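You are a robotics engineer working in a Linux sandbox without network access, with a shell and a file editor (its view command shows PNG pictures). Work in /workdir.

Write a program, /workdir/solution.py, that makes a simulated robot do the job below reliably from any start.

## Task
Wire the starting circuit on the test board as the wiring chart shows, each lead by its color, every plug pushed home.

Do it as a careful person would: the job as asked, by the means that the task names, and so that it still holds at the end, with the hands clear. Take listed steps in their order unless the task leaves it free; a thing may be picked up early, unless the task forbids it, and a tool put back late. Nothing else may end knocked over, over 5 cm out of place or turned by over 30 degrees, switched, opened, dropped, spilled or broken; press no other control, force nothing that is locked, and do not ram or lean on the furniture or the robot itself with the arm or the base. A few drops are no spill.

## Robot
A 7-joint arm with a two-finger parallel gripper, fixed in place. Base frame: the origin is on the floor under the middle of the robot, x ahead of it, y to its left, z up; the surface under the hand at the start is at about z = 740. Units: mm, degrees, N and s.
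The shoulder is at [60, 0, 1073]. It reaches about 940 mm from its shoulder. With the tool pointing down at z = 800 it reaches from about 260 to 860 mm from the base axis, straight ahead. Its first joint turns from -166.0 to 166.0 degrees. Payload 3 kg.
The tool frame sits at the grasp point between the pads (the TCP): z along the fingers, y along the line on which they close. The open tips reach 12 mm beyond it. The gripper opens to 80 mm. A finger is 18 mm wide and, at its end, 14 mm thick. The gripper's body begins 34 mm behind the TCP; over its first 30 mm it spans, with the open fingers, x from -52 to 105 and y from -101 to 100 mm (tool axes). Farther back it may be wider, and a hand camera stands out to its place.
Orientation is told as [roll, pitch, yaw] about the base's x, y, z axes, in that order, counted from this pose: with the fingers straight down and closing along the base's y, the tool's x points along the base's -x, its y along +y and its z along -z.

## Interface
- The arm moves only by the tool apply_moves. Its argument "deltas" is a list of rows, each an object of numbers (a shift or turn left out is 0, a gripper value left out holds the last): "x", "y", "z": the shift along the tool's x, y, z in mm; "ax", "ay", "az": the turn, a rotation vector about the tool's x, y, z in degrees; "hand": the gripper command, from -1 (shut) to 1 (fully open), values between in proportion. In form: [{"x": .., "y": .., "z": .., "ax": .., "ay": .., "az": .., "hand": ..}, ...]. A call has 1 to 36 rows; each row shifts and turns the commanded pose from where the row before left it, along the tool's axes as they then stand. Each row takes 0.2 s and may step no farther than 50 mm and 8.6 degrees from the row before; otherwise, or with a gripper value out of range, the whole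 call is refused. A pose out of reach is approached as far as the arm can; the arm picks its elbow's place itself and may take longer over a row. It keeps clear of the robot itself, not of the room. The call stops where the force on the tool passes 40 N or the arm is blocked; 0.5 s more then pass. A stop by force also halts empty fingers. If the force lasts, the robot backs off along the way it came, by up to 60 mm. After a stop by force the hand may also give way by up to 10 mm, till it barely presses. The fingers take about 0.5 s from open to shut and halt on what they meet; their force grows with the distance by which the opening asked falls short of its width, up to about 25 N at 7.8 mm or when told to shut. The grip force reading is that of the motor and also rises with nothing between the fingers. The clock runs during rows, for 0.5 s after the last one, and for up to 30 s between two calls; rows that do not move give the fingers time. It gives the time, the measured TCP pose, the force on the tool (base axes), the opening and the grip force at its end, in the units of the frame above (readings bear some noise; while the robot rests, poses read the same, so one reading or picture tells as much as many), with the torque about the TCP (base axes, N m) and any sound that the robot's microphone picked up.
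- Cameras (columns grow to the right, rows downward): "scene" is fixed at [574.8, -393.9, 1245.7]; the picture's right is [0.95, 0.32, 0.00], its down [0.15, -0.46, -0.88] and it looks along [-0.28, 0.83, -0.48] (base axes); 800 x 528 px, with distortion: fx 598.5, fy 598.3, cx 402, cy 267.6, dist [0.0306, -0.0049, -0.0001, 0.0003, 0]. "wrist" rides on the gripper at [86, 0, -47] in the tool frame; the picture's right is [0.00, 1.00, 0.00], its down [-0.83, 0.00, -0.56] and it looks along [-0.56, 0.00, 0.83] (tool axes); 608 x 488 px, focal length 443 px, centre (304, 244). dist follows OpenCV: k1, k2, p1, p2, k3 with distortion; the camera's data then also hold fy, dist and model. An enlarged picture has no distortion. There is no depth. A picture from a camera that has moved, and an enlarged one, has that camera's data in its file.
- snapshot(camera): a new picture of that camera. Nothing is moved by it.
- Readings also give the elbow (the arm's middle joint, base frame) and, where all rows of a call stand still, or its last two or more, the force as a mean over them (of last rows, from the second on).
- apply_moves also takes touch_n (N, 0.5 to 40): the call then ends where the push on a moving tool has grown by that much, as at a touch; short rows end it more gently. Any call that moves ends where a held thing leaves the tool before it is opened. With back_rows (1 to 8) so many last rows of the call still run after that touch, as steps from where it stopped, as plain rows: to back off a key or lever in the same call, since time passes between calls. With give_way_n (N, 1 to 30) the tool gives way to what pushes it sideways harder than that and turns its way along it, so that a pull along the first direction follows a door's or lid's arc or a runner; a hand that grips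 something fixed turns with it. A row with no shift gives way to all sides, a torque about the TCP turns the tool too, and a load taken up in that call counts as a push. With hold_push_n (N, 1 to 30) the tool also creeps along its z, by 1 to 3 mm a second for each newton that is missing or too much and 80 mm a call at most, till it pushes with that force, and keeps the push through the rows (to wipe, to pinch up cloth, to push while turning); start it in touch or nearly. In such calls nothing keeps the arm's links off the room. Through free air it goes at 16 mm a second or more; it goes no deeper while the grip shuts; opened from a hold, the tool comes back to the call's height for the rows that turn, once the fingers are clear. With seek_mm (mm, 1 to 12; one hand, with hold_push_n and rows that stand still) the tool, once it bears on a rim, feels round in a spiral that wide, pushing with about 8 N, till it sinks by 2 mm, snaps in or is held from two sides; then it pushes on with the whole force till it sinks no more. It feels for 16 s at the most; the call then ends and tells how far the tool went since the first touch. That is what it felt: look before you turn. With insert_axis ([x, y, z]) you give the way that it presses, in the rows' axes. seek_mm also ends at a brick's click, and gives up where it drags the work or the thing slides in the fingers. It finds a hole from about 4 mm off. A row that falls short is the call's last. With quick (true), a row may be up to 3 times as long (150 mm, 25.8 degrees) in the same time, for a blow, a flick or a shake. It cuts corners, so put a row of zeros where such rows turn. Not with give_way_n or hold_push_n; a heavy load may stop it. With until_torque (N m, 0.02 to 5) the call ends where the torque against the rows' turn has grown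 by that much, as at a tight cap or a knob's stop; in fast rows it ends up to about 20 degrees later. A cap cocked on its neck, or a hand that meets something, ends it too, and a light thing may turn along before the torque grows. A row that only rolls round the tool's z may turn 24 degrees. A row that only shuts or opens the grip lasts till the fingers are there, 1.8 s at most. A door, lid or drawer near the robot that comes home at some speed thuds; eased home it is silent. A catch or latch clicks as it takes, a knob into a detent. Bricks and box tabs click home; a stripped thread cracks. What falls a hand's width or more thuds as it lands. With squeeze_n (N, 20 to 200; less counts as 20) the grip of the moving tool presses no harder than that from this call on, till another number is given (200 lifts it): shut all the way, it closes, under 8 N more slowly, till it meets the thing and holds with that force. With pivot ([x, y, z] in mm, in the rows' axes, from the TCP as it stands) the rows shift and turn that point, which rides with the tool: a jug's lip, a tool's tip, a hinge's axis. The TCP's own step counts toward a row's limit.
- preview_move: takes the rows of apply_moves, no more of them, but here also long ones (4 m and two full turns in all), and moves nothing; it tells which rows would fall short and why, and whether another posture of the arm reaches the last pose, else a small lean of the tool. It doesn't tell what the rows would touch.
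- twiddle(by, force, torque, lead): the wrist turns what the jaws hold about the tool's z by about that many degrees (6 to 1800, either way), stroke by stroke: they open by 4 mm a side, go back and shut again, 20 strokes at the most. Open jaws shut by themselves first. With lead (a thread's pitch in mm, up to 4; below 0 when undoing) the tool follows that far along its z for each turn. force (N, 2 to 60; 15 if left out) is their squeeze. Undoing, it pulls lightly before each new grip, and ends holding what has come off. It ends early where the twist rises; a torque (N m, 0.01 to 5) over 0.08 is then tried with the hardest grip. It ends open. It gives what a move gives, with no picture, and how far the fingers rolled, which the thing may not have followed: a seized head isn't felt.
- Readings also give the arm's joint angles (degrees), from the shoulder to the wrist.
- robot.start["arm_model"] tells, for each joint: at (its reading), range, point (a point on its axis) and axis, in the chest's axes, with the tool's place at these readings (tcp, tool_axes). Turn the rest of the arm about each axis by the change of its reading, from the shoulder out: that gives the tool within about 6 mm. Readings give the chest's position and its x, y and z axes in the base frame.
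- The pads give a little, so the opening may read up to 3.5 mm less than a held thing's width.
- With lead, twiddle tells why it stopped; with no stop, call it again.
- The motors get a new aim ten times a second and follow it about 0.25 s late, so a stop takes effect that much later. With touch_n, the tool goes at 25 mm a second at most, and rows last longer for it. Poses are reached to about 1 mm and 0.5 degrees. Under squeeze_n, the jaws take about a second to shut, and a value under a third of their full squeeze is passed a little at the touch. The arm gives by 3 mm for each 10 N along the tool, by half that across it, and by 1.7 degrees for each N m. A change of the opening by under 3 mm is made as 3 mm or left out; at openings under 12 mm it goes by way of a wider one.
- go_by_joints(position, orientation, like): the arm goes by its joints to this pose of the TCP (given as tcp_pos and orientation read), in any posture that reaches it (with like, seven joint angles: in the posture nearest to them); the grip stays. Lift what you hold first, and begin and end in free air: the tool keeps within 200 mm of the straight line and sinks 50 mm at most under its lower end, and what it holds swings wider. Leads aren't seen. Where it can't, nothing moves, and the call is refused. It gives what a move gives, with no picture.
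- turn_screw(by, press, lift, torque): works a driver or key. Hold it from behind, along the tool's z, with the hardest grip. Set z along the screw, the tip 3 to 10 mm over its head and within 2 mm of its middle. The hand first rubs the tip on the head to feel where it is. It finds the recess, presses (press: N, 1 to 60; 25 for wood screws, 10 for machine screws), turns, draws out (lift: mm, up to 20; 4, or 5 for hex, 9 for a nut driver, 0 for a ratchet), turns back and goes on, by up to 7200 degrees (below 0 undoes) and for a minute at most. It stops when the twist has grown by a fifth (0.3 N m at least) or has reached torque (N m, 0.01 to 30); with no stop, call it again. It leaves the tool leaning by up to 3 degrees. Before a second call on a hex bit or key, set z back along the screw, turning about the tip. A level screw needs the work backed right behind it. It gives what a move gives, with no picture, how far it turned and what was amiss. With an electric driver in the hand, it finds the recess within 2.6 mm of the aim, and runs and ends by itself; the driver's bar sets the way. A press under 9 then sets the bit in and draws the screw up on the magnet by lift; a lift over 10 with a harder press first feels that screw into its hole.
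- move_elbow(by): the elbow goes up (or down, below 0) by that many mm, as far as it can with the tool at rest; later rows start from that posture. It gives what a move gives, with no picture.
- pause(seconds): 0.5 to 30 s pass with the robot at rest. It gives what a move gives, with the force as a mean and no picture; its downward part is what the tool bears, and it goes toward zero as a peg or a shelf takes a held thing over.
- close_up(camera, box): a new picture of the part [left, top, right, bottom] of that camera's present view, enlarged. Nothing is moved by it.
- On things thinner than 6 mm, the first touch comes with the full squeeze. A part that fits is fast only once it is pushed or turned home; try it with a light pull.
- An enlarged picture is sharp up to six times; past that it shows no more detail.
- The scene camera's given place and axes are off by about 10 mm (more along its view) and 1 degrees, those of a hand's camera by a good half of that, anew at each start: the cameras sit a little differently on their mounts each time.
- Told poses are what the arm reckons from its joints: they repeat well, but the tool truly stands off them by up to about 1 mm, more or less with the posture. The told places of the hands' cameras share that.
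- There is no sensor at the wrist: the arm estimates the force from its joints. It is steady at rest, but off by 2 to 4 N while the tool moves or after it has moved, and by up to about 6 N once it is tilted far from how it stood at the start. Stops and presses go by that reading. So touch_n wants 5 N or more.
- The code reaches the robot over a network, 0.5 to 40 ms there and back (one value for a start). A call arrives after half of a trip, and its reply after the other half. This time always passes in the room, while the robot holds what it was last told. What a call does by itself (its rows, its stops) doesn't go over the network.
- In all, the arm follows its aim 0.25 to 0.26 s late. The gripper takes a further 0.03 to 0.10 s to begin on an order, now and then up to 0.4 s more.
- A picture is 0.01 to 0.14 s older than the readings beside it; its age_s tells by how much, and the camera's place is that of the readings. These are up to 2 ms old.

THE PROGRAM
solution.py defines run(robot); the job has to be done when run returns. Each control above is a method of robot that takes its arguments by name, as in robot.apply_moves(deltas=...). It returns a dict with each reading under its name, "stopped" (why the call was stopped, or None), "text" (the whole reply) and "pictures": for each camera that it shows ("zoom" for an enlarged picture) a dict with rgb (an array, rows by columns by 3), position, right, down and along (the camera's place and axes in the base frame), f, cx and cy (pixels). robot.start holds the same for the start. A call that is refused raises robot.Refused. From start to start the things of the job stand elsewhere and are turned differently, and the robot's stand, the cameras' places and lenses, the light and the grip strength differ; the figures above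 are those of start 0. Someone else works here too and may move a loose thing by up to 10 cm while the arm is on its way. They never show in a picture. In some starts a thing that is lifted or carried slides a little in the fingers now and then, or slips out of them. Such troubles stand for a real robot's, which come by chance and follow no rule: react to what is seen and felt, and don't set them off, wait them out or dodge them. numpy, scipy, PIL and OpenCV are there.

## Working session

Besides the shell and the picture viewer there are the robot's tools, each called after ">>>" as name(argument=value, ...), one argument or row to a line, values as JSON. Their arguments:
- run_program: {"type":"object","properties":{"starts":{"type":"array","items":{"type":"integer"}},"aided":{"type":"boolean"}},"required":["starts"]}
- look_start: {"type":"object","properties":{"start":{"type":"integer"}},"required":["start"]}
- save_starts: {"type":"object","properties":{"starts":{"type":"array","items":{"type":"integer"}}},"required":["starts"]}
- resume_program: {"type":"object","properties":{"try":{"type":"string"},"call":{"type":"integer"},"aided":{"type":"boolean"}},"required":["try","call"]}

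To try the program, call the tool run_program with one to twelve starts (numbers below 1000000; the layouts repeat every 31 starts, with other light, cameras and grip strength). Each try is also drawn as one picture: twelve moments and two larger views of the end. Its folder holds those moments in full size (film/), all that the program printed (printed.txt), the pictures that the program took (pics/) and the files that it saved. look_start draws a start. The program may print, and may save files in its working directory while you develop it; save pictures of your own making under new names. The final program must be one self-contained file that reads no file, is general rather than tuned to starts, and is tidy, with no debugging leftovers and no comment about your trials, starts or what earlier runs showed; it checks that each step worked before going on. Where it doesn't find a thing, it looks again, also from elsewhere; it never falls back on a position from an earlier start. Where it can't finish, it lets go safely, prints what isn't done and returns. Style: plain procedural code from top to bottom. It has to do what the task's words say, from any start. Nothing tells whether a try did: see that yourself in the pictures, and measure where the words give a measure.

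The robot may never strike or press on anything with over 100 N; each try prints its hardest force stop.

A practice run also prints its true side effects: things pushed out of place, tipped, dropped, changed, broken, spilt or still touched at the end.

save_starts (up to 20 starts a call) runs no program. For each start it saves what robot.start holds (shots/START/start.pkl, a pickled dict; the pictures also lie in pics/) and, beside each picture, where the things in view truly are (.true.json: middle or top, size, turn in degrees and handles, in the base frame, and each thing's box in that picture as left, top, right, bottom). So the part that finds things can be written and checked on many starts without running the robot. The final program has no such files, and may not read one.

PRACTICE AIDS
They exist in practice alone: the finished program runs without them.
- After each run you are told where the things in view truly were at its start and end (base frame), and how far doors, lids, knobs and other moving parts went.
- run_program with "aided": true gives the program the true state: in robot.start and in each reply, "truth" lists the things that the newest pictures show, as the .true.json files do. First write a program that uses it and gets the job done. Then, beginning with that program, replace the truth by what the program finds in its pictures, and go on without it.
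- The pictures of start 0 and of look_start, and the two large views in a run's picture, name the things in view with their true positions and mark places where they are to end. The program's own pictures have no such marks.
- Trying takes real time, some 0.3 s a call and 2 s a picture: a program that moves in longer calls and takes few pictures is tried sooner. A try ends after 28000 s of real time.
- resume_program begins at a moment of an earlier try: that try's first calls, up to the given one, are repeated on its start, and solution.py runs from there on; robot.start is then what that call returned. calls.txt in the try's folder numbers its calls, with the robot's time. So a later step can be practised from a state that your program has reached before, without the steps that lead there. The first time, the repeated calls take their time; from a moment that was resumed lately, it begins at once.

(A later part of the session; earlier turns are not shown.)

```bash
cd /workdir && ls && cp -r src tmp/src_083 && wc -l src/*.py
```

```text
ba0.py
base.py
calls.py
chk.py
ed.py
exp.py
final.py
ins.py
jams.py
kin0.py
kin1.py
last.py
last4.py
lg.sh
mkres.py
off.py
ortho0.py
pics
res.py
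runs
sc.py
shots
solution.py
src
start0
story.py
t_6.py
t_7.py
t_8.py
t_board.py
t_cable.py
t_cal.py
t_chart.py
t_chart2.py
t_check2.py
t_chk.py
t_close.py
t_close2.py
t_close3.py
t_col.py
t_false.py
t_fit.py
t_head.py
t_hold.py
t_hold2.py
t_hold3.py
t_hold4.py
t_hold5.py
t_ik.py
t_lay.py
t_map.py
t_order.py
t_plug.py
t_prev.py
t_sw.py
tmp
tools.py
tr.sh
truth.py
   61 src/10_head.py
   50 src/15_dbg.py
  107 src/20_geom.py
   49 src/30_board.py
  287 src/40_arm.py
  146 src/45_calib.py
  198 src/50_plugs.py
   52 src/55_hold.py
  234 src/60_plan.py
  437 src/70_act.py
  164 src/80_check.py
   61 src/90_run.py
 1846 total
```

```bash
cd /workdir && cat src/80_check.py
```

```text
# ---------------------------------------------------------------- checking the board

def socket_views(job):
    """Slanting views of the board from several sides, and for each socket that was filled, enlarged ones."""
    wholes, views = [], {name: [] for name in job["seated"]}
    for side in (-140, -90, -40, 30, 100):
        swing = wrap(job["board"][3] + side - bearing(job["board"]) - 180, 45)
        goals = (viewpoint(job, from_board(job["board"], [0, 0, 50]), 310, swing, tilt) for tilt in (-15, -8, 0))
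        goal = next((goal for goal in goals if min(room_at(job, fixed_solids(job), *goal, 80)) > 8), None)
        if goal is None or not travel(job, goal, opening=80):
            continue
        wholes.append(photograph(job))
        for name in views:
            pixel = project(wholes[-1], from_board(job["board"], SOCKETS[name]) + 18 * UP)
            if np.all((pixel > [61, 49]) & (pixel < [547, 439])):
                views[name].append(photograph(job, [*(pixel - [60, 48]), *(pixel + [60, 48])], steady=True))
                dbg("   zoom", name, side, DBG["n"])  # DBG
    return wholes, views


def standing_outline(eye, foot, yaw):
    """Points on the outline of an upright plug's body as eye sees it, and their outward directions."""
    axes, half, points, normals = spin(yaw), np.array([4.5, 4.5, BODY / 2 - 1.5]), [], []
    sight = (eye - foot - BODY / 2 * UP) @ axes
    for edge, one, other in ((0, 1, 2), (1, 2, 0), (2, 0, 1)):
        for side in (-1, 1):
            middle = np.zeros(3)
            middle[[one, other]] = side * np.sign(sight[[one, other]]) * [1, -1] * half[[one, other]]
            normal = np.cross(np.eye(3)[edge], sight)
            normal *= np.sign(normal @ middle) / np.linalg.norm(normal)
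            points += [middle + 1.5 * normal + share * half[edge] * np.eye(3)[edge] for share in np.linspace(-1, 1, 10)]
            normals += [normal] * 10
    return foot + BODY / 2 * UP + np.array(points) @ axes.T, np.array(normals) @ axes.T


def fit_standing(job, socket, views):
    """How the plug in a socket stands: (how sharply its outline shows, its height above home, its yaw)."""
    foot = from_board(job["board"], SOCKETS[socket])
    images = [cv2.GaussianBlur(log_colours(view), (0, 0), 1.2) for view in views]

    def scores(poses):
        """A pose is the shift of the body's foot, its yaw, and how far its top leans along x and y."""
        yaws, which = np.unique(poses[:, 3], return_inverse=True)
        total = -0.02 * (poses[:, :2] ** 2).sum(1)
        for view, image in zip(views, images):
            outlines = np.array([standing_outline(view["eye"], foot, yaw) for yaw in yaws])
            points, normals = outlines[which, 0], outlines[which, 1]
            points += poses[:, None, :3] + (points[..., 2:] - foot[2]) / BODY * (poses[:, None, 4:] @ np.eye(3)[:2])
            steps = np.linalg.norm(edge_steps(view, image, points, normals, 0.35), axis=2)
            total += np.sqrt(np.minimum(steps / 0.6, 1.0)).mean(1) / len(views)
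        return total

    leans = [(0, 0)] + [0.9 * toward(turn)[:2] for turn in range(0, 360, 60)]
    levels = [np.array([(0, 0, height, yaw, *lean) for yaw in range(0, 90, 6) for lean in leans])
              for height in np.arange(-1, 12, 0.5)]
    starts = np.array([poses[scores(poses).argmax()] for poses in levels])
    score, pose = climb_best(scores, starts, 4, [0.3, 0.3, 0.3, 3, 0.4, 0.4], 8)
    return score, pose[2], pose[3]


# Shapes that a cable may have, counted from a socket's mouth: passing by on the side of +x, or leaving a plug that way.
PASSING = np.array([[(gap + bend * along ** 2, along, 1) for along in range(-14, 15, 2)]
                    for gap in range(1, 9) for bend in np.linspace(-0.036, 0.036, 7)])
SLOPES = np.radians([np.clip(bend * (np.arange(18) - rise), 0, most) for rise in (0, 2, 4, 6)
                     for bend in (3, 5, 7, 10, 14, 19, 25) for most in (45, 70, 95, 125, 160)])
LEAVING = 37 * UP + 3 * np.dstack([np.sin(SLOPES), 0 * SLOPES, np.cos(SLOPES)]).cumsum(1)[:, 4:]


def cable_bearing(views, mouth, shapes, colours):
    """The turn about a socket at which the views best show a cable of one of these shapes and colours."""
    lines = mouth + [shapes @ spin(turn).T for turn in range(0, 360, 10)]
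    hues = np.array([np.subtract(COLOURS[name], 0.9 * np.mean(COLOURS[name])) for name in colours])
    total = np.zeros((36, len(shapes), len(hues)))
    for view in views:
        image = cv2.GaussianBlur(log_colours(view), (0, 0), 0.8) @ hues.T / np.linalg.norm(hues, axis=1)
        normals = np.cross(np.gradient(lines, axis=2), lines - view["eye"])
        normals /= np.linalg.norm(normals, axis=3, keepdims=True)
        steps = [edge_steps(view, image, lines + 1.9 * outward, outward, 1.4) for outward in (normals, -normals)]
        total += ramp(np.minimum(*steps), 0.1, 0.5).mean(2)
    dbg("cable side", total.max((1, 2)).argmax() * 10, total.max((0, 1)) / len(views), np.unravel_index(total.argmax(), total.shape)[1])  # DBG
    return 10.0 * total.max((1, 2)).argmax()


def reseat(job, socket, home):
    """Pulls out a plug that stands on a cable, rakes the cable away with its pin and pushes the plug home."""
    if not (shift(job, PIN * UP, step=0.8) and shift(job, 25 * UP, step=4) and holding(job)):
        return False
    side = cable_bearing([photograph(job)], from_board(job["board"], SOCKETS[socket]), PASSING, COLOURS)
    solids = fixed_solids(job, without=socket)
    for aside in (9, -9):
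        ways = ([(home[0] + spin(side + veer) @ [ahead, aside, PIN + up], *home[1:])
                 for ahead, up in ((-7, 10), (-7, -2.5), (reach, -2.5), (reach, 10))]
                for reach in (35, 25, 17) for veer in (0, 30, -30))
        way = next((way for way in ways if min(min(room_at(job, solids, *goal, 12)) for goal in way) > 2), [])
        dbg("rake", wrap(side - job["board"][3]), [to_board(job["board"], goal[0]).round().tolist() for goal in way[1:3]])  # DBG
        if way and settle(job, way[0]):
            for leg in np.diff([goal[0] for goal in way], axis=0):
                shift(job, leg, step=2.5, touch_n=20)
    move(job, raised(home, PIN + 10), step=10)
    photograph(job)  # DBG
    return push_home(job, socket, home, 0.0)


def press_heading(job, socket, yaw, views):
    """The heading for taking a seated plug from above: by its faces, with its cable running out between the fingers."""
    mouth, solids = from_board(job["board"], SOCKETS[socket]), fixed_solids(job, without=socket)
    cable = cable_bearing(views, mouth, LEAVING, [colour for colour, ends in job["circuit"].items() if socket in ends])

    def value(heading):
        fingers, hand, margin = room_at(job, solids, mouth + BODY * UP, heading, 0.0, 23)
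        room = min(2 * fingers, hand, margin - 3, 14) + 0.05 * min(hand, margin, 40)
        return room - 0.025 * abs(wrap(4 * (heading - yaw))) - 0.03 * abs(wrap(2 * (heading - cable)))

    dbg("from above", socket, "cable", wrap(cable - job["board"][3]), wrap(max(yaw + np.arange(0, 360, 6), key=value) - job["board"][3]))  # DBG
    return max(yaw + np.arange(0, 360, 6), key=value)


def press(job, socket, heading, height, again):
    """Grips a plug that stands high and pushes it home; if that has been tried before, it is pulled out first.

    Gives how far it still sank, or None if there is no plug.
    """
    grip, sunk = (from_board(job["board"], SOCKETS[socket]) + (BODY - 1 + height) * UP, heading, 0.0), PIN
    if travel(job, raised(grip, 120), opening=22) and settle(job, grip, 8.0):
        job["heard"] = ""
        set_grip(job, 0)
        if not holding(job):
            sunk = None
        elif not again and "pop" not in job["heard"]:
            sunk = push_further(job)
        elif reseat(job, socket, raised(tool_state(job), -height)):
            sunk = 0.0
        dbg("pressed", sunk, job["reading"]["grip_width"])  # DBG
    let_go(job)
    return sunk


def check_board(job):
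    """Looks at every plug that was put in, presses those that stand high and strikes off those that are out.

    Gives the sockets whose plugs it could not confirm to be home.
    """
    pressed, doubtful = {}, []
    for rounds_left in range(6, -1, -1):
        job["popped"] = False
        wholes, views = socket_views(job)
        seen = {name: fit_standing(job, name, views[name]) if views[name] else (0.0, 0.0, 0.0) for name in views}
        clear = {name: height for name, (score, height, _) in seen.items() if score > 0.65}
        level = np.clip(np.percentile(list(clear.values()) or [0], 35), -0.2, 0.6)
        dbg_truth(job, True); dbg("check", level, {name: "%.2f %.1f" % (score, height - level) for name, (score, height, _) in seen.items()})  # DBG
        firm = [name for name, sunk in pressed.items() if sunk < 1.5]
        doubtful = [name for name in seen
                    if (clear[name] - level > (1.4 if name in firm else 1.0) if name in clear else name not in firm)]
        if not doubtful or not rounds_left:
            break
        for name in doubtful:
            height, yaw = (clear[name] - level, seen[name][2]) if name in clear else (2.0, job["seated"][name])
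            heading = press_heading(job, name, yaw, wholes)
            pressed[name] = press(job, name, heading, height, name in pressed and name in clear)
            if pressed[name] is None:
                del job["seated"][name], pressed[name]
    return doubtful
```

```bash
cd /workdir && cat src/10_head.py src/20_geom.py src/30_board.py src/40_arm.py
```

```text
"""Wires the starting circuit on the test board.

The wrist camera measures the board and reads the wiring chart.  Each plug is taken
from the bench with the hand leaning over its cable, turned upright, and pushed into
its socket until it snaps.  At the end every plug is looked at, and pressed or put in
again if it is not home.  Units: mm, degrees, N.

Board frame: origin on the bench under the middle of the board, u along the
board (left to right on the chart), v toward the chart, z up.
The hand's attitude is a heading (where its camera side points) and a tilt
about the closing line (above 0: camera side raised).  A goal or pose of the hand
is (position, heading, tilt).
"""
from contextlib import suppress

import cv2
import numpy as np
from scipy.optimize import least_squares, linear_sum_assignment
from scipy.spatial.transform import Rotation

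# The board: socket mouths, in the order of wiring, and solid parts as (u0, u1, v0, v1, top).
SOCKETS = {
    "BRAKE IN": (91, -45, 43.5), "KEY S": (-91, -45, 43.5),
    "BLADE OUT": (21, -45, 43.5), "SOLENOID COIL": (54, 45, 49.5),
    "BLADE IN": (-21, -45, 43.5), "BRAKE OUT": (133, -45, 43.5),
    "KEY B": (-133, -45, 43.5), "BATTERY +": (-116, 45, 65.5),
    "SOLENOID GND": (96, 45, 49.5), "BATTERY -": (-74, 45, 65.5),
}
PLATE = (-170, 170, -90, 90, 12)
DARK_BLOCKS = [(-142, -47, 23, 70, 64), (36, 115, 25, 68, 48), (-37, 37, -64, -21, 42)]
GREY_BLOCKS = [(-149, -75, -64, -21, 42), (75, 149, -64, -21, 42)]
FITTINGS = [(115, 149, 28, 63, 47), (149, 162, 33, 58, 35), (-122, -102, -93, -64, 38),
            (-13, 13, -86, -64, 40), (103, 121, -85, -64, 36)]
BENCH_Z = 740.0

# The chart's face: its width, and (v, z) of its foot and top in its own frame.
CHART_WIDTH = 420.0
CHART_FACE = ((-96, 0), (55, 263))
# The leads' colours as the chart prints them: the logs of red, green and blue over those of its grey boxes.
COLOURS = {"white": (0.25, 0.25, 0.25), "black": (-1.0, -1.0, -1.0), "red": (0.25, -0.95, -1.0),
           "green": (-0.8, 0.0, -0.85), "yellow": (0.35, 0.2, -0.9)}

BODY, PIN = 26.0, 14.0  # lengths of a plug's body and pin

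LANE = 255.0  # how far from the first socket a lead's free plug is laid
HANG = 440.0  # height of the TCP over the bench at which a lead hangs clear
TETHER = 275.0  # how far a plug may go from the other one once that is seated

LEAN = 49.0  # tilt at which a plug is taken for plugging in
PLUGGING = (0, LEAN)  # a grip is the hand's turn from the pin's heading, and its tilt
MOVING = [(turn + skew, tilt)  # grips for laying a lead elsewhere
          for skew, tilt in ((0, 0), (0, 22), (-18, 0), (18, 0), (0, -20), (0, 36), (-18, 22), (18, 22))
          for turn in (0, 180)]
GRIP_BACK, GRIP_RISE = 6.0, 9.5  # for plugging in, the TCP lies so far behind the body's middle and above it
CLUTTER = 15.0  # area of cables beside a plug from which on the fingers might pinch one
HOVER = 40.0  # height of a plug's body over its socket before it is put in
CRUISE = 245.0  # height of the TCP over the bench at which the empty hand travels

UP = np.array([0.0, 0.0, 1.0])
TOOL_DOWN = np.diag([-1.0, 1.0, -1.0])


# ---------------------------------------------------------------- geometry and pictures

def toward(angle):
    return np.array([np.cos(np.radians(angle)), np.sin(np.radians(angle)), 0.0])


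def bearing(vector):
    return np.degrees(np.arctan2(vector[1], vector[0]))


def wrap(angle, middle=0.0):
    return (angle - middle + 180.0) % 360.0 - 180.0 + middle


def spin(angle):
    return np.column_stack([toward(angle), toward(angle + 90), UP])


def turned(rotation_vector):
    return cv2.Rodrigues(np.radians(np.asarray(rotation_vector, float)))[0]


def attitude(heading, tilt):
    sin, cos = np.sin(np.radians(tilt)), np.cos(np.radians(tilt))
    x, z = cos * toward(heading) + sin * UP, sin * toward(heading) - cos * UP
    return np.column_stack([x, np.cross(z, x), z])


def from_board(board, points):
    """board is (x, y, z, yaw) of the board frame."""
    return np.asarray(points, float) @ spin(board[3]).T + board[:3]


def to_board(board, points):
    return (np.asarray(points, float) - board[:3]) @ spin(board[3])


def camera_of(picture, mount=np.zeros(6)):
    """Place and axes of a picture's camera, corrected by a shift and a turn of its mount."""
    axes = np.column_stack([picture["right"], picture["down"], picture["along"]])
    return np.asarray(picture["position"]) + axes @ mount[:3], axes @ turned(mount[3:])


def project(view, points):
    """Pixel indices (column, row) of base-frame points; far off the picture if behind it."""
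    local = (np.asarray(points, float) - view["eye"]) @ view["axes"]
    x, y = (local[..., k] / np.maximum(local[..., 2], 1.0) for k in (0, 1))
    if "dist" in view:
        k1, k2, p1, p2, k3 = view["dist"]
        rr = np.minimum(x * x + y * y, 2.0)
        gain = 1 + rr * (k1 + rr * (k2 + rr * k3))
        x, y = (x * gain + 2 * p1 * x * y + p2 * (rr + 2 * x * x),
                y * gain + 2 * p2 * x * y + p1 * (rr + 2 * y * y))
    return np.stack([view["f"] * x + view["cx"], view.get("fy", view["f"]) * y + view["cy"]], -1) - 0.5


def make_view(picture, mount=np.zeros(6)):
    eye, axes = camera_of(picture, mount)
    return dict(picture, eye=eye, axes=axes)


def sample(image, pixels, outside=0.0):
    """The image's values at an array of pixels of any shape."""
    flat = np.clip(pixels, -1e4, 1e4).astype(np.float32).reshape(-1, 2)
    rows = np.resize(flat, (len(flat) // 2048 + 1, 2048, 2))
    values = cv2.remap(image, rows, None, cv2.INTER_LINEAR, borderValue=(outside,) * 4)
    return values.reshape(-1, *image.shape[2:])[:len(flat)].reshape(pixels.shape[:-1] + image.shape[2:])


def level_grid(middle, half, cell):
    """Square grid of level points; columns run along x and rows along y."""
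    steps = np.arange(-round(half / cell), round(half / cell) + 1) * cell
    x, y = np.meshgrid(steps, steps)
    return np.stack([x, y, np.zeros_like(x)], -1) + middle


def ramp(value, zero, one):
    return np.clip((value - zero) / (one - zero), 0.0, 1.0)


def log_colours(view):
    return np.log(view["rgb"].astype(np.float32) + 8.0)


def edge_steps(view, image, points, normals, gap):
    """By how much the image differs between gap inside and gap outside each point of an outline."""
    return sample(image, project(view, points - gap * normals)) - sample(image, project(view, points + gap * normals))


def climb(scores, start, steps, rounds):
    """Pattern search for the top of a function that scores many points at once: (score, point)."""
    moves = np.stack(np.meshgrid(*[[0, -step, step] if step else [0] for step in steps]), -1).reshape(-1, len(steps))
    best, size = np.array(start, float), 1.0
    for _ in range(rounds):
        values = scores(best + size * moves)
        best = best + size * moves[values.argmax()]
        size *= 0.5 if values.argmax() == 0 else 1.0
        if size < 0.05:
            break
    return float(values.max()), best


def climb_best(scores, starts, count, steps, rounds=30):
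    """The highest top reached from the count best of the starts."""
    chosen = starts[np.argsort(-scores(starts), kind="stable")[:count]]
    return max((climb(scores, start, steps, rounds) for start in chosen), key=lambda top: top[0])

# ---------------------------------------------------------------- finding the board

def box_points(box, inset, pitch):
    u, v = np.meshgrid(np.arange(box[0] + inset, box[1] - inset + 1, pitch),
                       np.arange(box[2] + inset, box[3] - inset + 1, pitch))
    return np.column_stack([u.ravel(), v.ravel(), np.full(u.size, box[4])]).astype(float)


def inside(box, points, margin=0.0):
    return ((points[..., 0] > box[0] - margin) & (points[..., 0] < box[1] + margin)
            & (points[..., 1] > box[2] - margin) & (points[..., 1] < box[3] + margin))


def search_board(view):
    """Best match of the board's pattern of dark blocks, pale plate and wood: (score, board)."""
    logs = cv2.GaussianBlur(log_colours(view), (0, 0), 1.0)
    warmth, light = logs[..., 0] - logs[..., 2], logs.mean(2)
    wooden = warmth > np.percentile(warmth, 55)
    grey = ramp(warmth - np.median(warmth[wooden]), -0.25, -0.45)
    light = light - np.median(light[wooden])
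    plate = box_points(PLATE, 6, 8)
    for box in DARK_BLOCKS + GREY_BLOCKS + FITTINGS:
        plate = plate[~inside(box, plate, 10)]
    rim = box_points((-195, 195, -115, 115, 6), 0, 10)
    groups = [(box_points(box, 5, 6), grey * ramp(light, -0.1, -0.35), 0.12) for box in DARK_BLOCKS]
    groups += [(box_points(box, 5, 6), grey * ramp(light, 0.45, 0.25), 0.08) for box in GREY_BLOCKS]
    groups += [(plate, grey * ramp(light, -0.05, 0.15), 0.26), (rim[~inside(PLATE, rim, 8)], 1 - grey, 0.22)]
    cell, reach = 5.0, 48
    grid = level_grid(BENCH_Z * UP, 1000, cell)
    maps = [sample(image.astype(np.float32), project(view, grid + points[0, 2] * UP)) for points, image, _ in groups]
    facing, distance = bearing(np.moveaxis(grid, 2, 0)) - 90, np.hypot(grid[..., 0], grid[..., 1])
    in_reach = (distance > 300) & (distance < 800) & (maps[0] + maps[-1] + maps[-2] > 0)
    best = (0.0, None)
    for yaw in range(-180, 180, 3):
        allowed = (np.abs(wrap(facing - yaw)) < 60) & in_reach
        if not allowed.any():
            continue
        total = 0.0
        for (points, _, weight), image in zip(groups, maps):
            kernel = np.zeros((2 * reach + 1, 2 * reach + 1), np.float32)
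            cells = np.rint(points @ spin(yaw).T / cell).astype(int) + reach
            np.add.at(kernel, (cells[:, 1], cells[:, 0]), weight / len(points))
            total = total + cv2.filter2D(image, -1, kernel, borderType=cv2.BORDER_CONSTANT)
        top = np.unravel_index(np.argmax(total * allowed), total.shape)
        if total[top] > best[0]:
            best = (float(total[top]), np.append(grid[top], yaw))
    return best


# ---------------------------------------------------------------- the arm and its clearance

def swing_of(position, heading, tilt):
    """Heading counted from the way back to the robot, in the turn that the wrist allows."""
    return wrap(heading - bearing(position) - 180.0, 45.0 - 0.9 * tilt)


def swung(position, swing, tilt):
    """The goal with that swing, as far as the last joint allows it."""
    return position, bearing(position) + 180 + np.clip(swing, -104 - 1.35 * tilt, 198 - 0.8 * tilt), tilt


def headed_like(goal, position, tilt):
    """The goal at position with the heading of another, as far as the last joint allows it."""
    return swung(position, swing_of(*goal) + wrap(bearing(goal[0]) - bearing(position)), tilt)


def angle_about(axis, start, end):
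    return np.degrees(np.arctan2(np.cross(start, end) @ axis, start @ end))


def posture(job, position, heading, tilt):
    """The elbow-up posture for a pose: joint angles, their margin to limits and a straight wrist, and the forearm."""
    x, _, z = attitude(heading, tilt).T
    out, leaning = toward(bearing(position - job["shoulder"])), abs(tilt) > 20
    forearm = out - UP
    for _ in range(6):
        offset = forearm if leaning else out
        offset = offset - (offset @ z) * z
        offset /= np.linalg.norm(offset)
        wrist = position - 207 * z - 88 * offset - job["shoulder"]
        reach, out = np.linalg.norm(wrist), toward(bearing(wrist))
        if reach > 715:
            return np.zeros(7), -1.0, np.array([position, position])
        upper = np.arccos(wrist[2] / reach) - np.arccos((326.6 ** 2 + reach ** 2 - 392.8 ** 2) / (2 * 326.6 * reach))
        elbow = 326.6 * (np.sin(upper) * out + np.cos(upper) * UP)
        lower = np.degrees(np.arctan2((wrist - elbow) @ out, (wrist - elbow)[2])) + 12.1
        forearm = np.sin(np.radians(lower)) * out + np.cos(np.radians(lower)) * UP
    lean = np.degrees(upper) - 14.6
    hinge = np.cross(offset, z)
    joints = np.array([bearing(out), lean, 0, lower - lean, angle_about(forearm, np.cross(UP, out), hinge),
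                       angle_about(hinge, forearm, z), wrap(angle_about(z, -offset, x), -45)])
    low, high = job["limits"].T
    margin = min((joints - low).min(), (high - joints).min(), joints[3] - 25, 2 * (joints[5] - 10) if leaning else 90)
    return joints, margin, np.linspace(wrist, elbow, 8) + job["shoulder"]


def prism(outline, y0, y1, pitch=7.0):
    """Points on a solid of the hand: an outline in the tool's x-z plane, drawn along y."""
    outline = np.array(outline, float)
    edge = np.vstack([np.linspace(a, b, int(np.linalg.norm(b - a) / pitch) + 1, endpoint=False)
                      for a, b in zip(outline, np.roll(outline, -1, 0))])
    return np.array([(x, y, z) for y in np.linspace(y0, y1, int((y1 - y0) / pitch) + 2) for x, z in edge])


HAND = np.vstack([
    prism([(-20, -34), (20, -34), (30, -100), (-30, -100)], -102, 102),
    prism([(-52, -46), (-30, -46), (-30, -86), (-52, -86)], -18, 18),
    prism([(96, -50), (115, -75), (92, -90), (74, -65)], -15, 15),
    prism([(80, -72), (88, -84), (30, -108), (28, -94)], -7, 7),
    prism([(-36, -100), (36, -100), (36, -168), (-36, -168)], -94, 105, 12),
    prism([(-48, -108), (48, -108), (50, -285), (-50, -285)], -45, 45, 14)])


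def finger_points(opening):
    inner = opening / 2
    finger = np.vstack([prism([(-9, 12), (9, 12), (9, -8), (-9, -8)], inner, inner + 14, 4),
                        prism([(-10, -22), (10, -22), (10, -34), (-10, -34)], inner + 13, inner + 27, 5)])
    return np.vstack([finger, finger * [1, -1, 1]])


def board_solid(board, box):
    """A box of the board frame as a solid: (middle, axes, half sizes)."""
    middle = from_board(board, [(box[0] + box[1]) / 2, (box[2] + box[3]) / 2, box[4] / 2])
    return middle, spin(board[3]), np.array([box[1] - box[0], box[3] - box[2], box[4]]) / 2


def chart_solid(chart):
    foot, top = np.array(CHART_FACE, float)
    slope = np.append(0.0, top - foot) / np.linalg.norm(top - foot)
    axes = spin(chart[3]) @ np.column_stack([[1, 0, 0], np.cross(slope, [1, 0, 0]), slope])
    middle = from_board(chart, np.append(0.0, (foot + top) / 2)) + 10 * axes[:, 1]
    return middle, axes, np.array([CHART_WIDTH / 2 + 8, 18, np.linalg.norm(top - foot) / 2 + 8])


def distance_to(solids, points):
    """Distance of each point from the nearest solid, below 0 inside one."""
    nearest = np.full(len(points), np.inf)
    for middle, axes, half in solids:
        over = np.abs((points - middle) @ axes) - half
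        nearest = np.minimum(nearest, np.linalg.norm(np.maximum(over, 0), axis=1) + np.minimum(over.max(1), 0))
    return nearest


def fixed_solids(job, without=None):
    """The board, the chart and the seated plugs, but for the plug in the socket named."""
    boxes = [PLATE] + DARK_BLOCKS + GREY_BLOCKS + FITTINGS
    for u, v, z in (SOCKETS[name] for name in job["seated"] if name != without):
        boxes.append((u - 7, u + 7, v - 7, v + 7, z + 26))
        boxes.append((u - 3, u + 3, v - 3, v + 3, z + 38))
    return [board_solid(job["board"], box) for box in boxes] + [chart_solid(job["chart"])]


def room_at(job, solids, position, heading, tilt, opening):
    """Clearance of the fingers, clearance of the hand and arm, and the joints' margin at a pose."""
    axes = attitude(heading, tilt)
    _, margin, forearm = posture(job, position, heading, tilt)
    links = min(distance_to(solids, forearm).min(), forearm[:, 2].min() - job["board"][2]) - 80
    hand = distance_to(solids, HAND @ axes.T + position).min()
    return distance_to(solids, finger_points(opening) @ axes.T + position).min(), min(hand, links), margin


# ---------------------------------------------------------------- moving

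def tool_pose(job):
    reading = job["reading"]
    return (np.array(reading["tcp_pos"], float),
            Rotation.from_euler("xyz", reading["orientation"], degrees=True).as_matrix() @ TOOL_DOWN)


def tool_state(job):
    """The present position, heading and tilt."""
    position, axes = tool_pose(job)
    return position, bearing(axes[:, 1]) + 90, np.degrees(np.arctan2(axes[2, 0], -axes[2, 2]))


def rows_through(position, axes, poses):
    rows = []
    for next_position, next_axes in poses:
        turn = Rotation.from_matrix(axes.T @ next_axes).as_rotvec(degrees=True)
        count = int(np.linalg.norm(turn) / 8.4) + 1
        for _ in range(count):
            step = axes.T @ (next_position - position) / count
            rows.append(dict(zip(("x", "y", "z", "ax", "ay", "az"), map(float, [*step, *turn / count]))))
            axes = axes @ turned(turn / count)
        position = next_position
    return rows


def path_through(state, goals, step):
    """States, a row apart, from state through the goals; the heading keeps within the last joint's turn."""
    path = []
    for goal in goals:
        start = np.array([*state[0], swing_of(*state), state[2]])
        change = np.array([*goal[0], swing_of(*goal), goal[2]]) - start
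        sweep = abs(change[3] + wrap(bearing(goal[0]) - bearing(state[0])))
        count = int(max(np.linalg.norm(change[:3]) / step, np.hypot(sweep, change[4]) / min(step / 2, 6.5))) + 1
        for point in start + np.outer(np.arange(1, count + 1) / count, change):
            path.append((point[:3], bearing(point) + 180 + point[3], point[4]))
        state = goal
    return path


def send(job, rows, **options):
    """Runs rows and notes what was heard; True if all of them ran."""
    if dbg_drop(job, rows, options): return False  # DBG
    for first in range(0, len(rows), 36):
        try:
            job["reading"] = job["robot"].apply_moves(deltas=rows[first:first + 36], **options)
        except job["robot"].Refused:
            dbg("REFUSED", rows[first:first + 36])  # DBG
            return False
        job["heard"] += " " + str(job["reading"].get("heard", ""))
        job["popped"] |= "pop" in str(job["reading"].get("heard", ""))
        dbg_move(job, rows[first:first + 36], options)  # DBG
        if job["reading"]["stopped"]:
            return False
    return True


def rows_to(job, goals, step=35.0):
    path = path_through(tool_state(job), goals, step)
    return rows_through(*tool_pose(job), [(p, attitude(heading, tilt)) for p, heading, tilt in path])


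def move(job, *goals, step=35.0, opening=None, **options):
    """Moves through goals, each (position, heading, tilt); True on arrival."""
    rows = rows_to(job, goals, step)
    if opening is not None:
        rows[0]["hand"] = opening / 40.0 - 1.0
    return send(job, rows, **options) and np.linalg.norm(tool_pose(job)[0] - goals[-1][0]) < 8


def shift(job, vector, step=35.0, **options):
    """Shifts the commanded pose, whatever load the tool bears."""
    count = int(np.linalg.norm(vector) / step) + 1
    row = dict(zip("xyz", map(float, tool_pose(job)[1].T @ vector / count)))
    return send(job, [row] * count, **options)


def set_grip(job, opening):
    """Sets the opening, again if a stop by force has halted the fingers."""
    for _ in range(2):
        if send(job, [{"hand": opening / 40.0 - 1.0}]):
            break
    return job["reading"]["grip_width"]


def raise_elbow(job):
    if abs(job["reading"]["joint angles"][2]) > 15:
        with suppress(job["robot"].Refused):
            job["reading"] = job["robot"].move_elbow(by=300)
        dbg_move(job, [], {})  # DBG


def rise(job, goal):
    """Moves up to goal; where the arm is too folded or too stretched for that, it makes room as well."""
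    outward = toward(bearing(goal[0])) * (100 if np.linalg.norm(goal[0][:2]) < 550 else -60)
    return move(job, goal, step=25) or move(job, headed_like(goal, goal[0] + outward, 0.0), step=25)


def travel(job, goal, opening=None):
    """Takes the empty hand to goal: up, across above the leads and the chart, and down."""
    position, heading, tilt = tool_state(job)
    if np.linalg.norm((goal[0] - position)[:2]) < 25 and max(abs(wrap(goal[1] - heading)), abs(goal[2] - tilt)) < 15:
        return move(job, goal, opening=opening)
    height = BENCH_Z + (CRUISE if "chart" in job else 340)
    while True:
        start = (np.append(position[:2], max(position[2], height)), heading, tilt)
        end = (np.append(goal[0][:2], max(goal[0][2], height)), *goal[1:])
        if height >= BENCH_Z + 340 or all(
                distance_to([chart_solid(job["chart"])], HAND @ attitude(h, t).T + p).min() > 25
                for p, h, t in path_through(start, [end], 35.0)):
            break
        height += 40
    risen = rise(job, start)
    raise_elbow(job)
    if not risen or abs(job["reading"]["joint angles"][2]) > 35:
        reset_posture(job, end)
    if not move(job, end, opening=opening) and not reset_posture(job, end):
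        return False
    return move(job, goal)


def reset_posture(job, goal):
    """Goes by the joints to the elbow-up posture of a pose high over the bench."""
    position = np.append(goal[0][:2], max(goal[0][2], BENCH_Z + 380))
    shift(job, UP * max(0.0, BENCH_Z + 380 - tool_pose(job)[0][2]))
    angles = Rotation.from_matrix(attitude(*goal[1:]) @ TOOL_DOWN).as_euler("xyz", degrees=True)
    try:
        job["reading"] = job["robot"].go_by_joints(position=position.tolist(), orientation=angles.tolist(),
                                                   like=posture(job, position, *goal[1:])[0].tolist())
    except job["robot"].Refused:
        return False
    return not job["reading"]["stopped"] and move(job, goal)


def carry(job, goal):
    """Takes a hanging lead to goal in stages, with the elbow kept up."""
    for stage in path_through(tool_state(job), [goal], 22)[13:-5:14] + [goal]:
        if not move(job, stage, step=22):
            return False
        raise_elbow(job)
    if abs(job["reading"]["joint angles"][2]) > 70 and not reset_posture(job, goal):
        return False
    job["reading"] = job["robot"].pause(seconds=1.5)
    return True


def photograph(job, box=None, steady=False):
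    """A view of the wrist camera, enlarged if a box is given."""
    if not steady:
        job["reading"] = job["robot"].pause(seconds=0.5)
    if box is None:
        picture = job["robot"].snapshot(camera="wrist")["pictures"]["wrist"]
    else:
        picture = job["robot"].close_up(camera="wrist", box=[int(edge) for edge in box])["pictures"]["zoom"]
    dbg_picture(job, picture)  # DBG
    return make_view(dict(picture, tool=tool_pose(job), opening=job["reading"]["grip_width"]), job["mount"])


def viewpoint(job, target, distance, swing=0.0, tilt=34.0):
    """The goal at which the wrist camera looks at target from that distance."""
    heading = bearing(target) + 180 + swing
    return target - attitude(heading, tilt) @ (job["eye"] + distance * job["gaze"]), heading, tilt


def look_down(job, target, distance):
    """A view of target from above and from the robot's side of the bench, or None."""
    swing = wrap(job["board"][3] + 90 - bearing(target))
    for tilt in (30, 15, 0, -15):
        goal = viewpoint(job, target, distance, swing, tilt)
        if posture(job, *goal)[1] > 15 and travel(job, goal, opening=80):
            return photograph(job)
    return None
```

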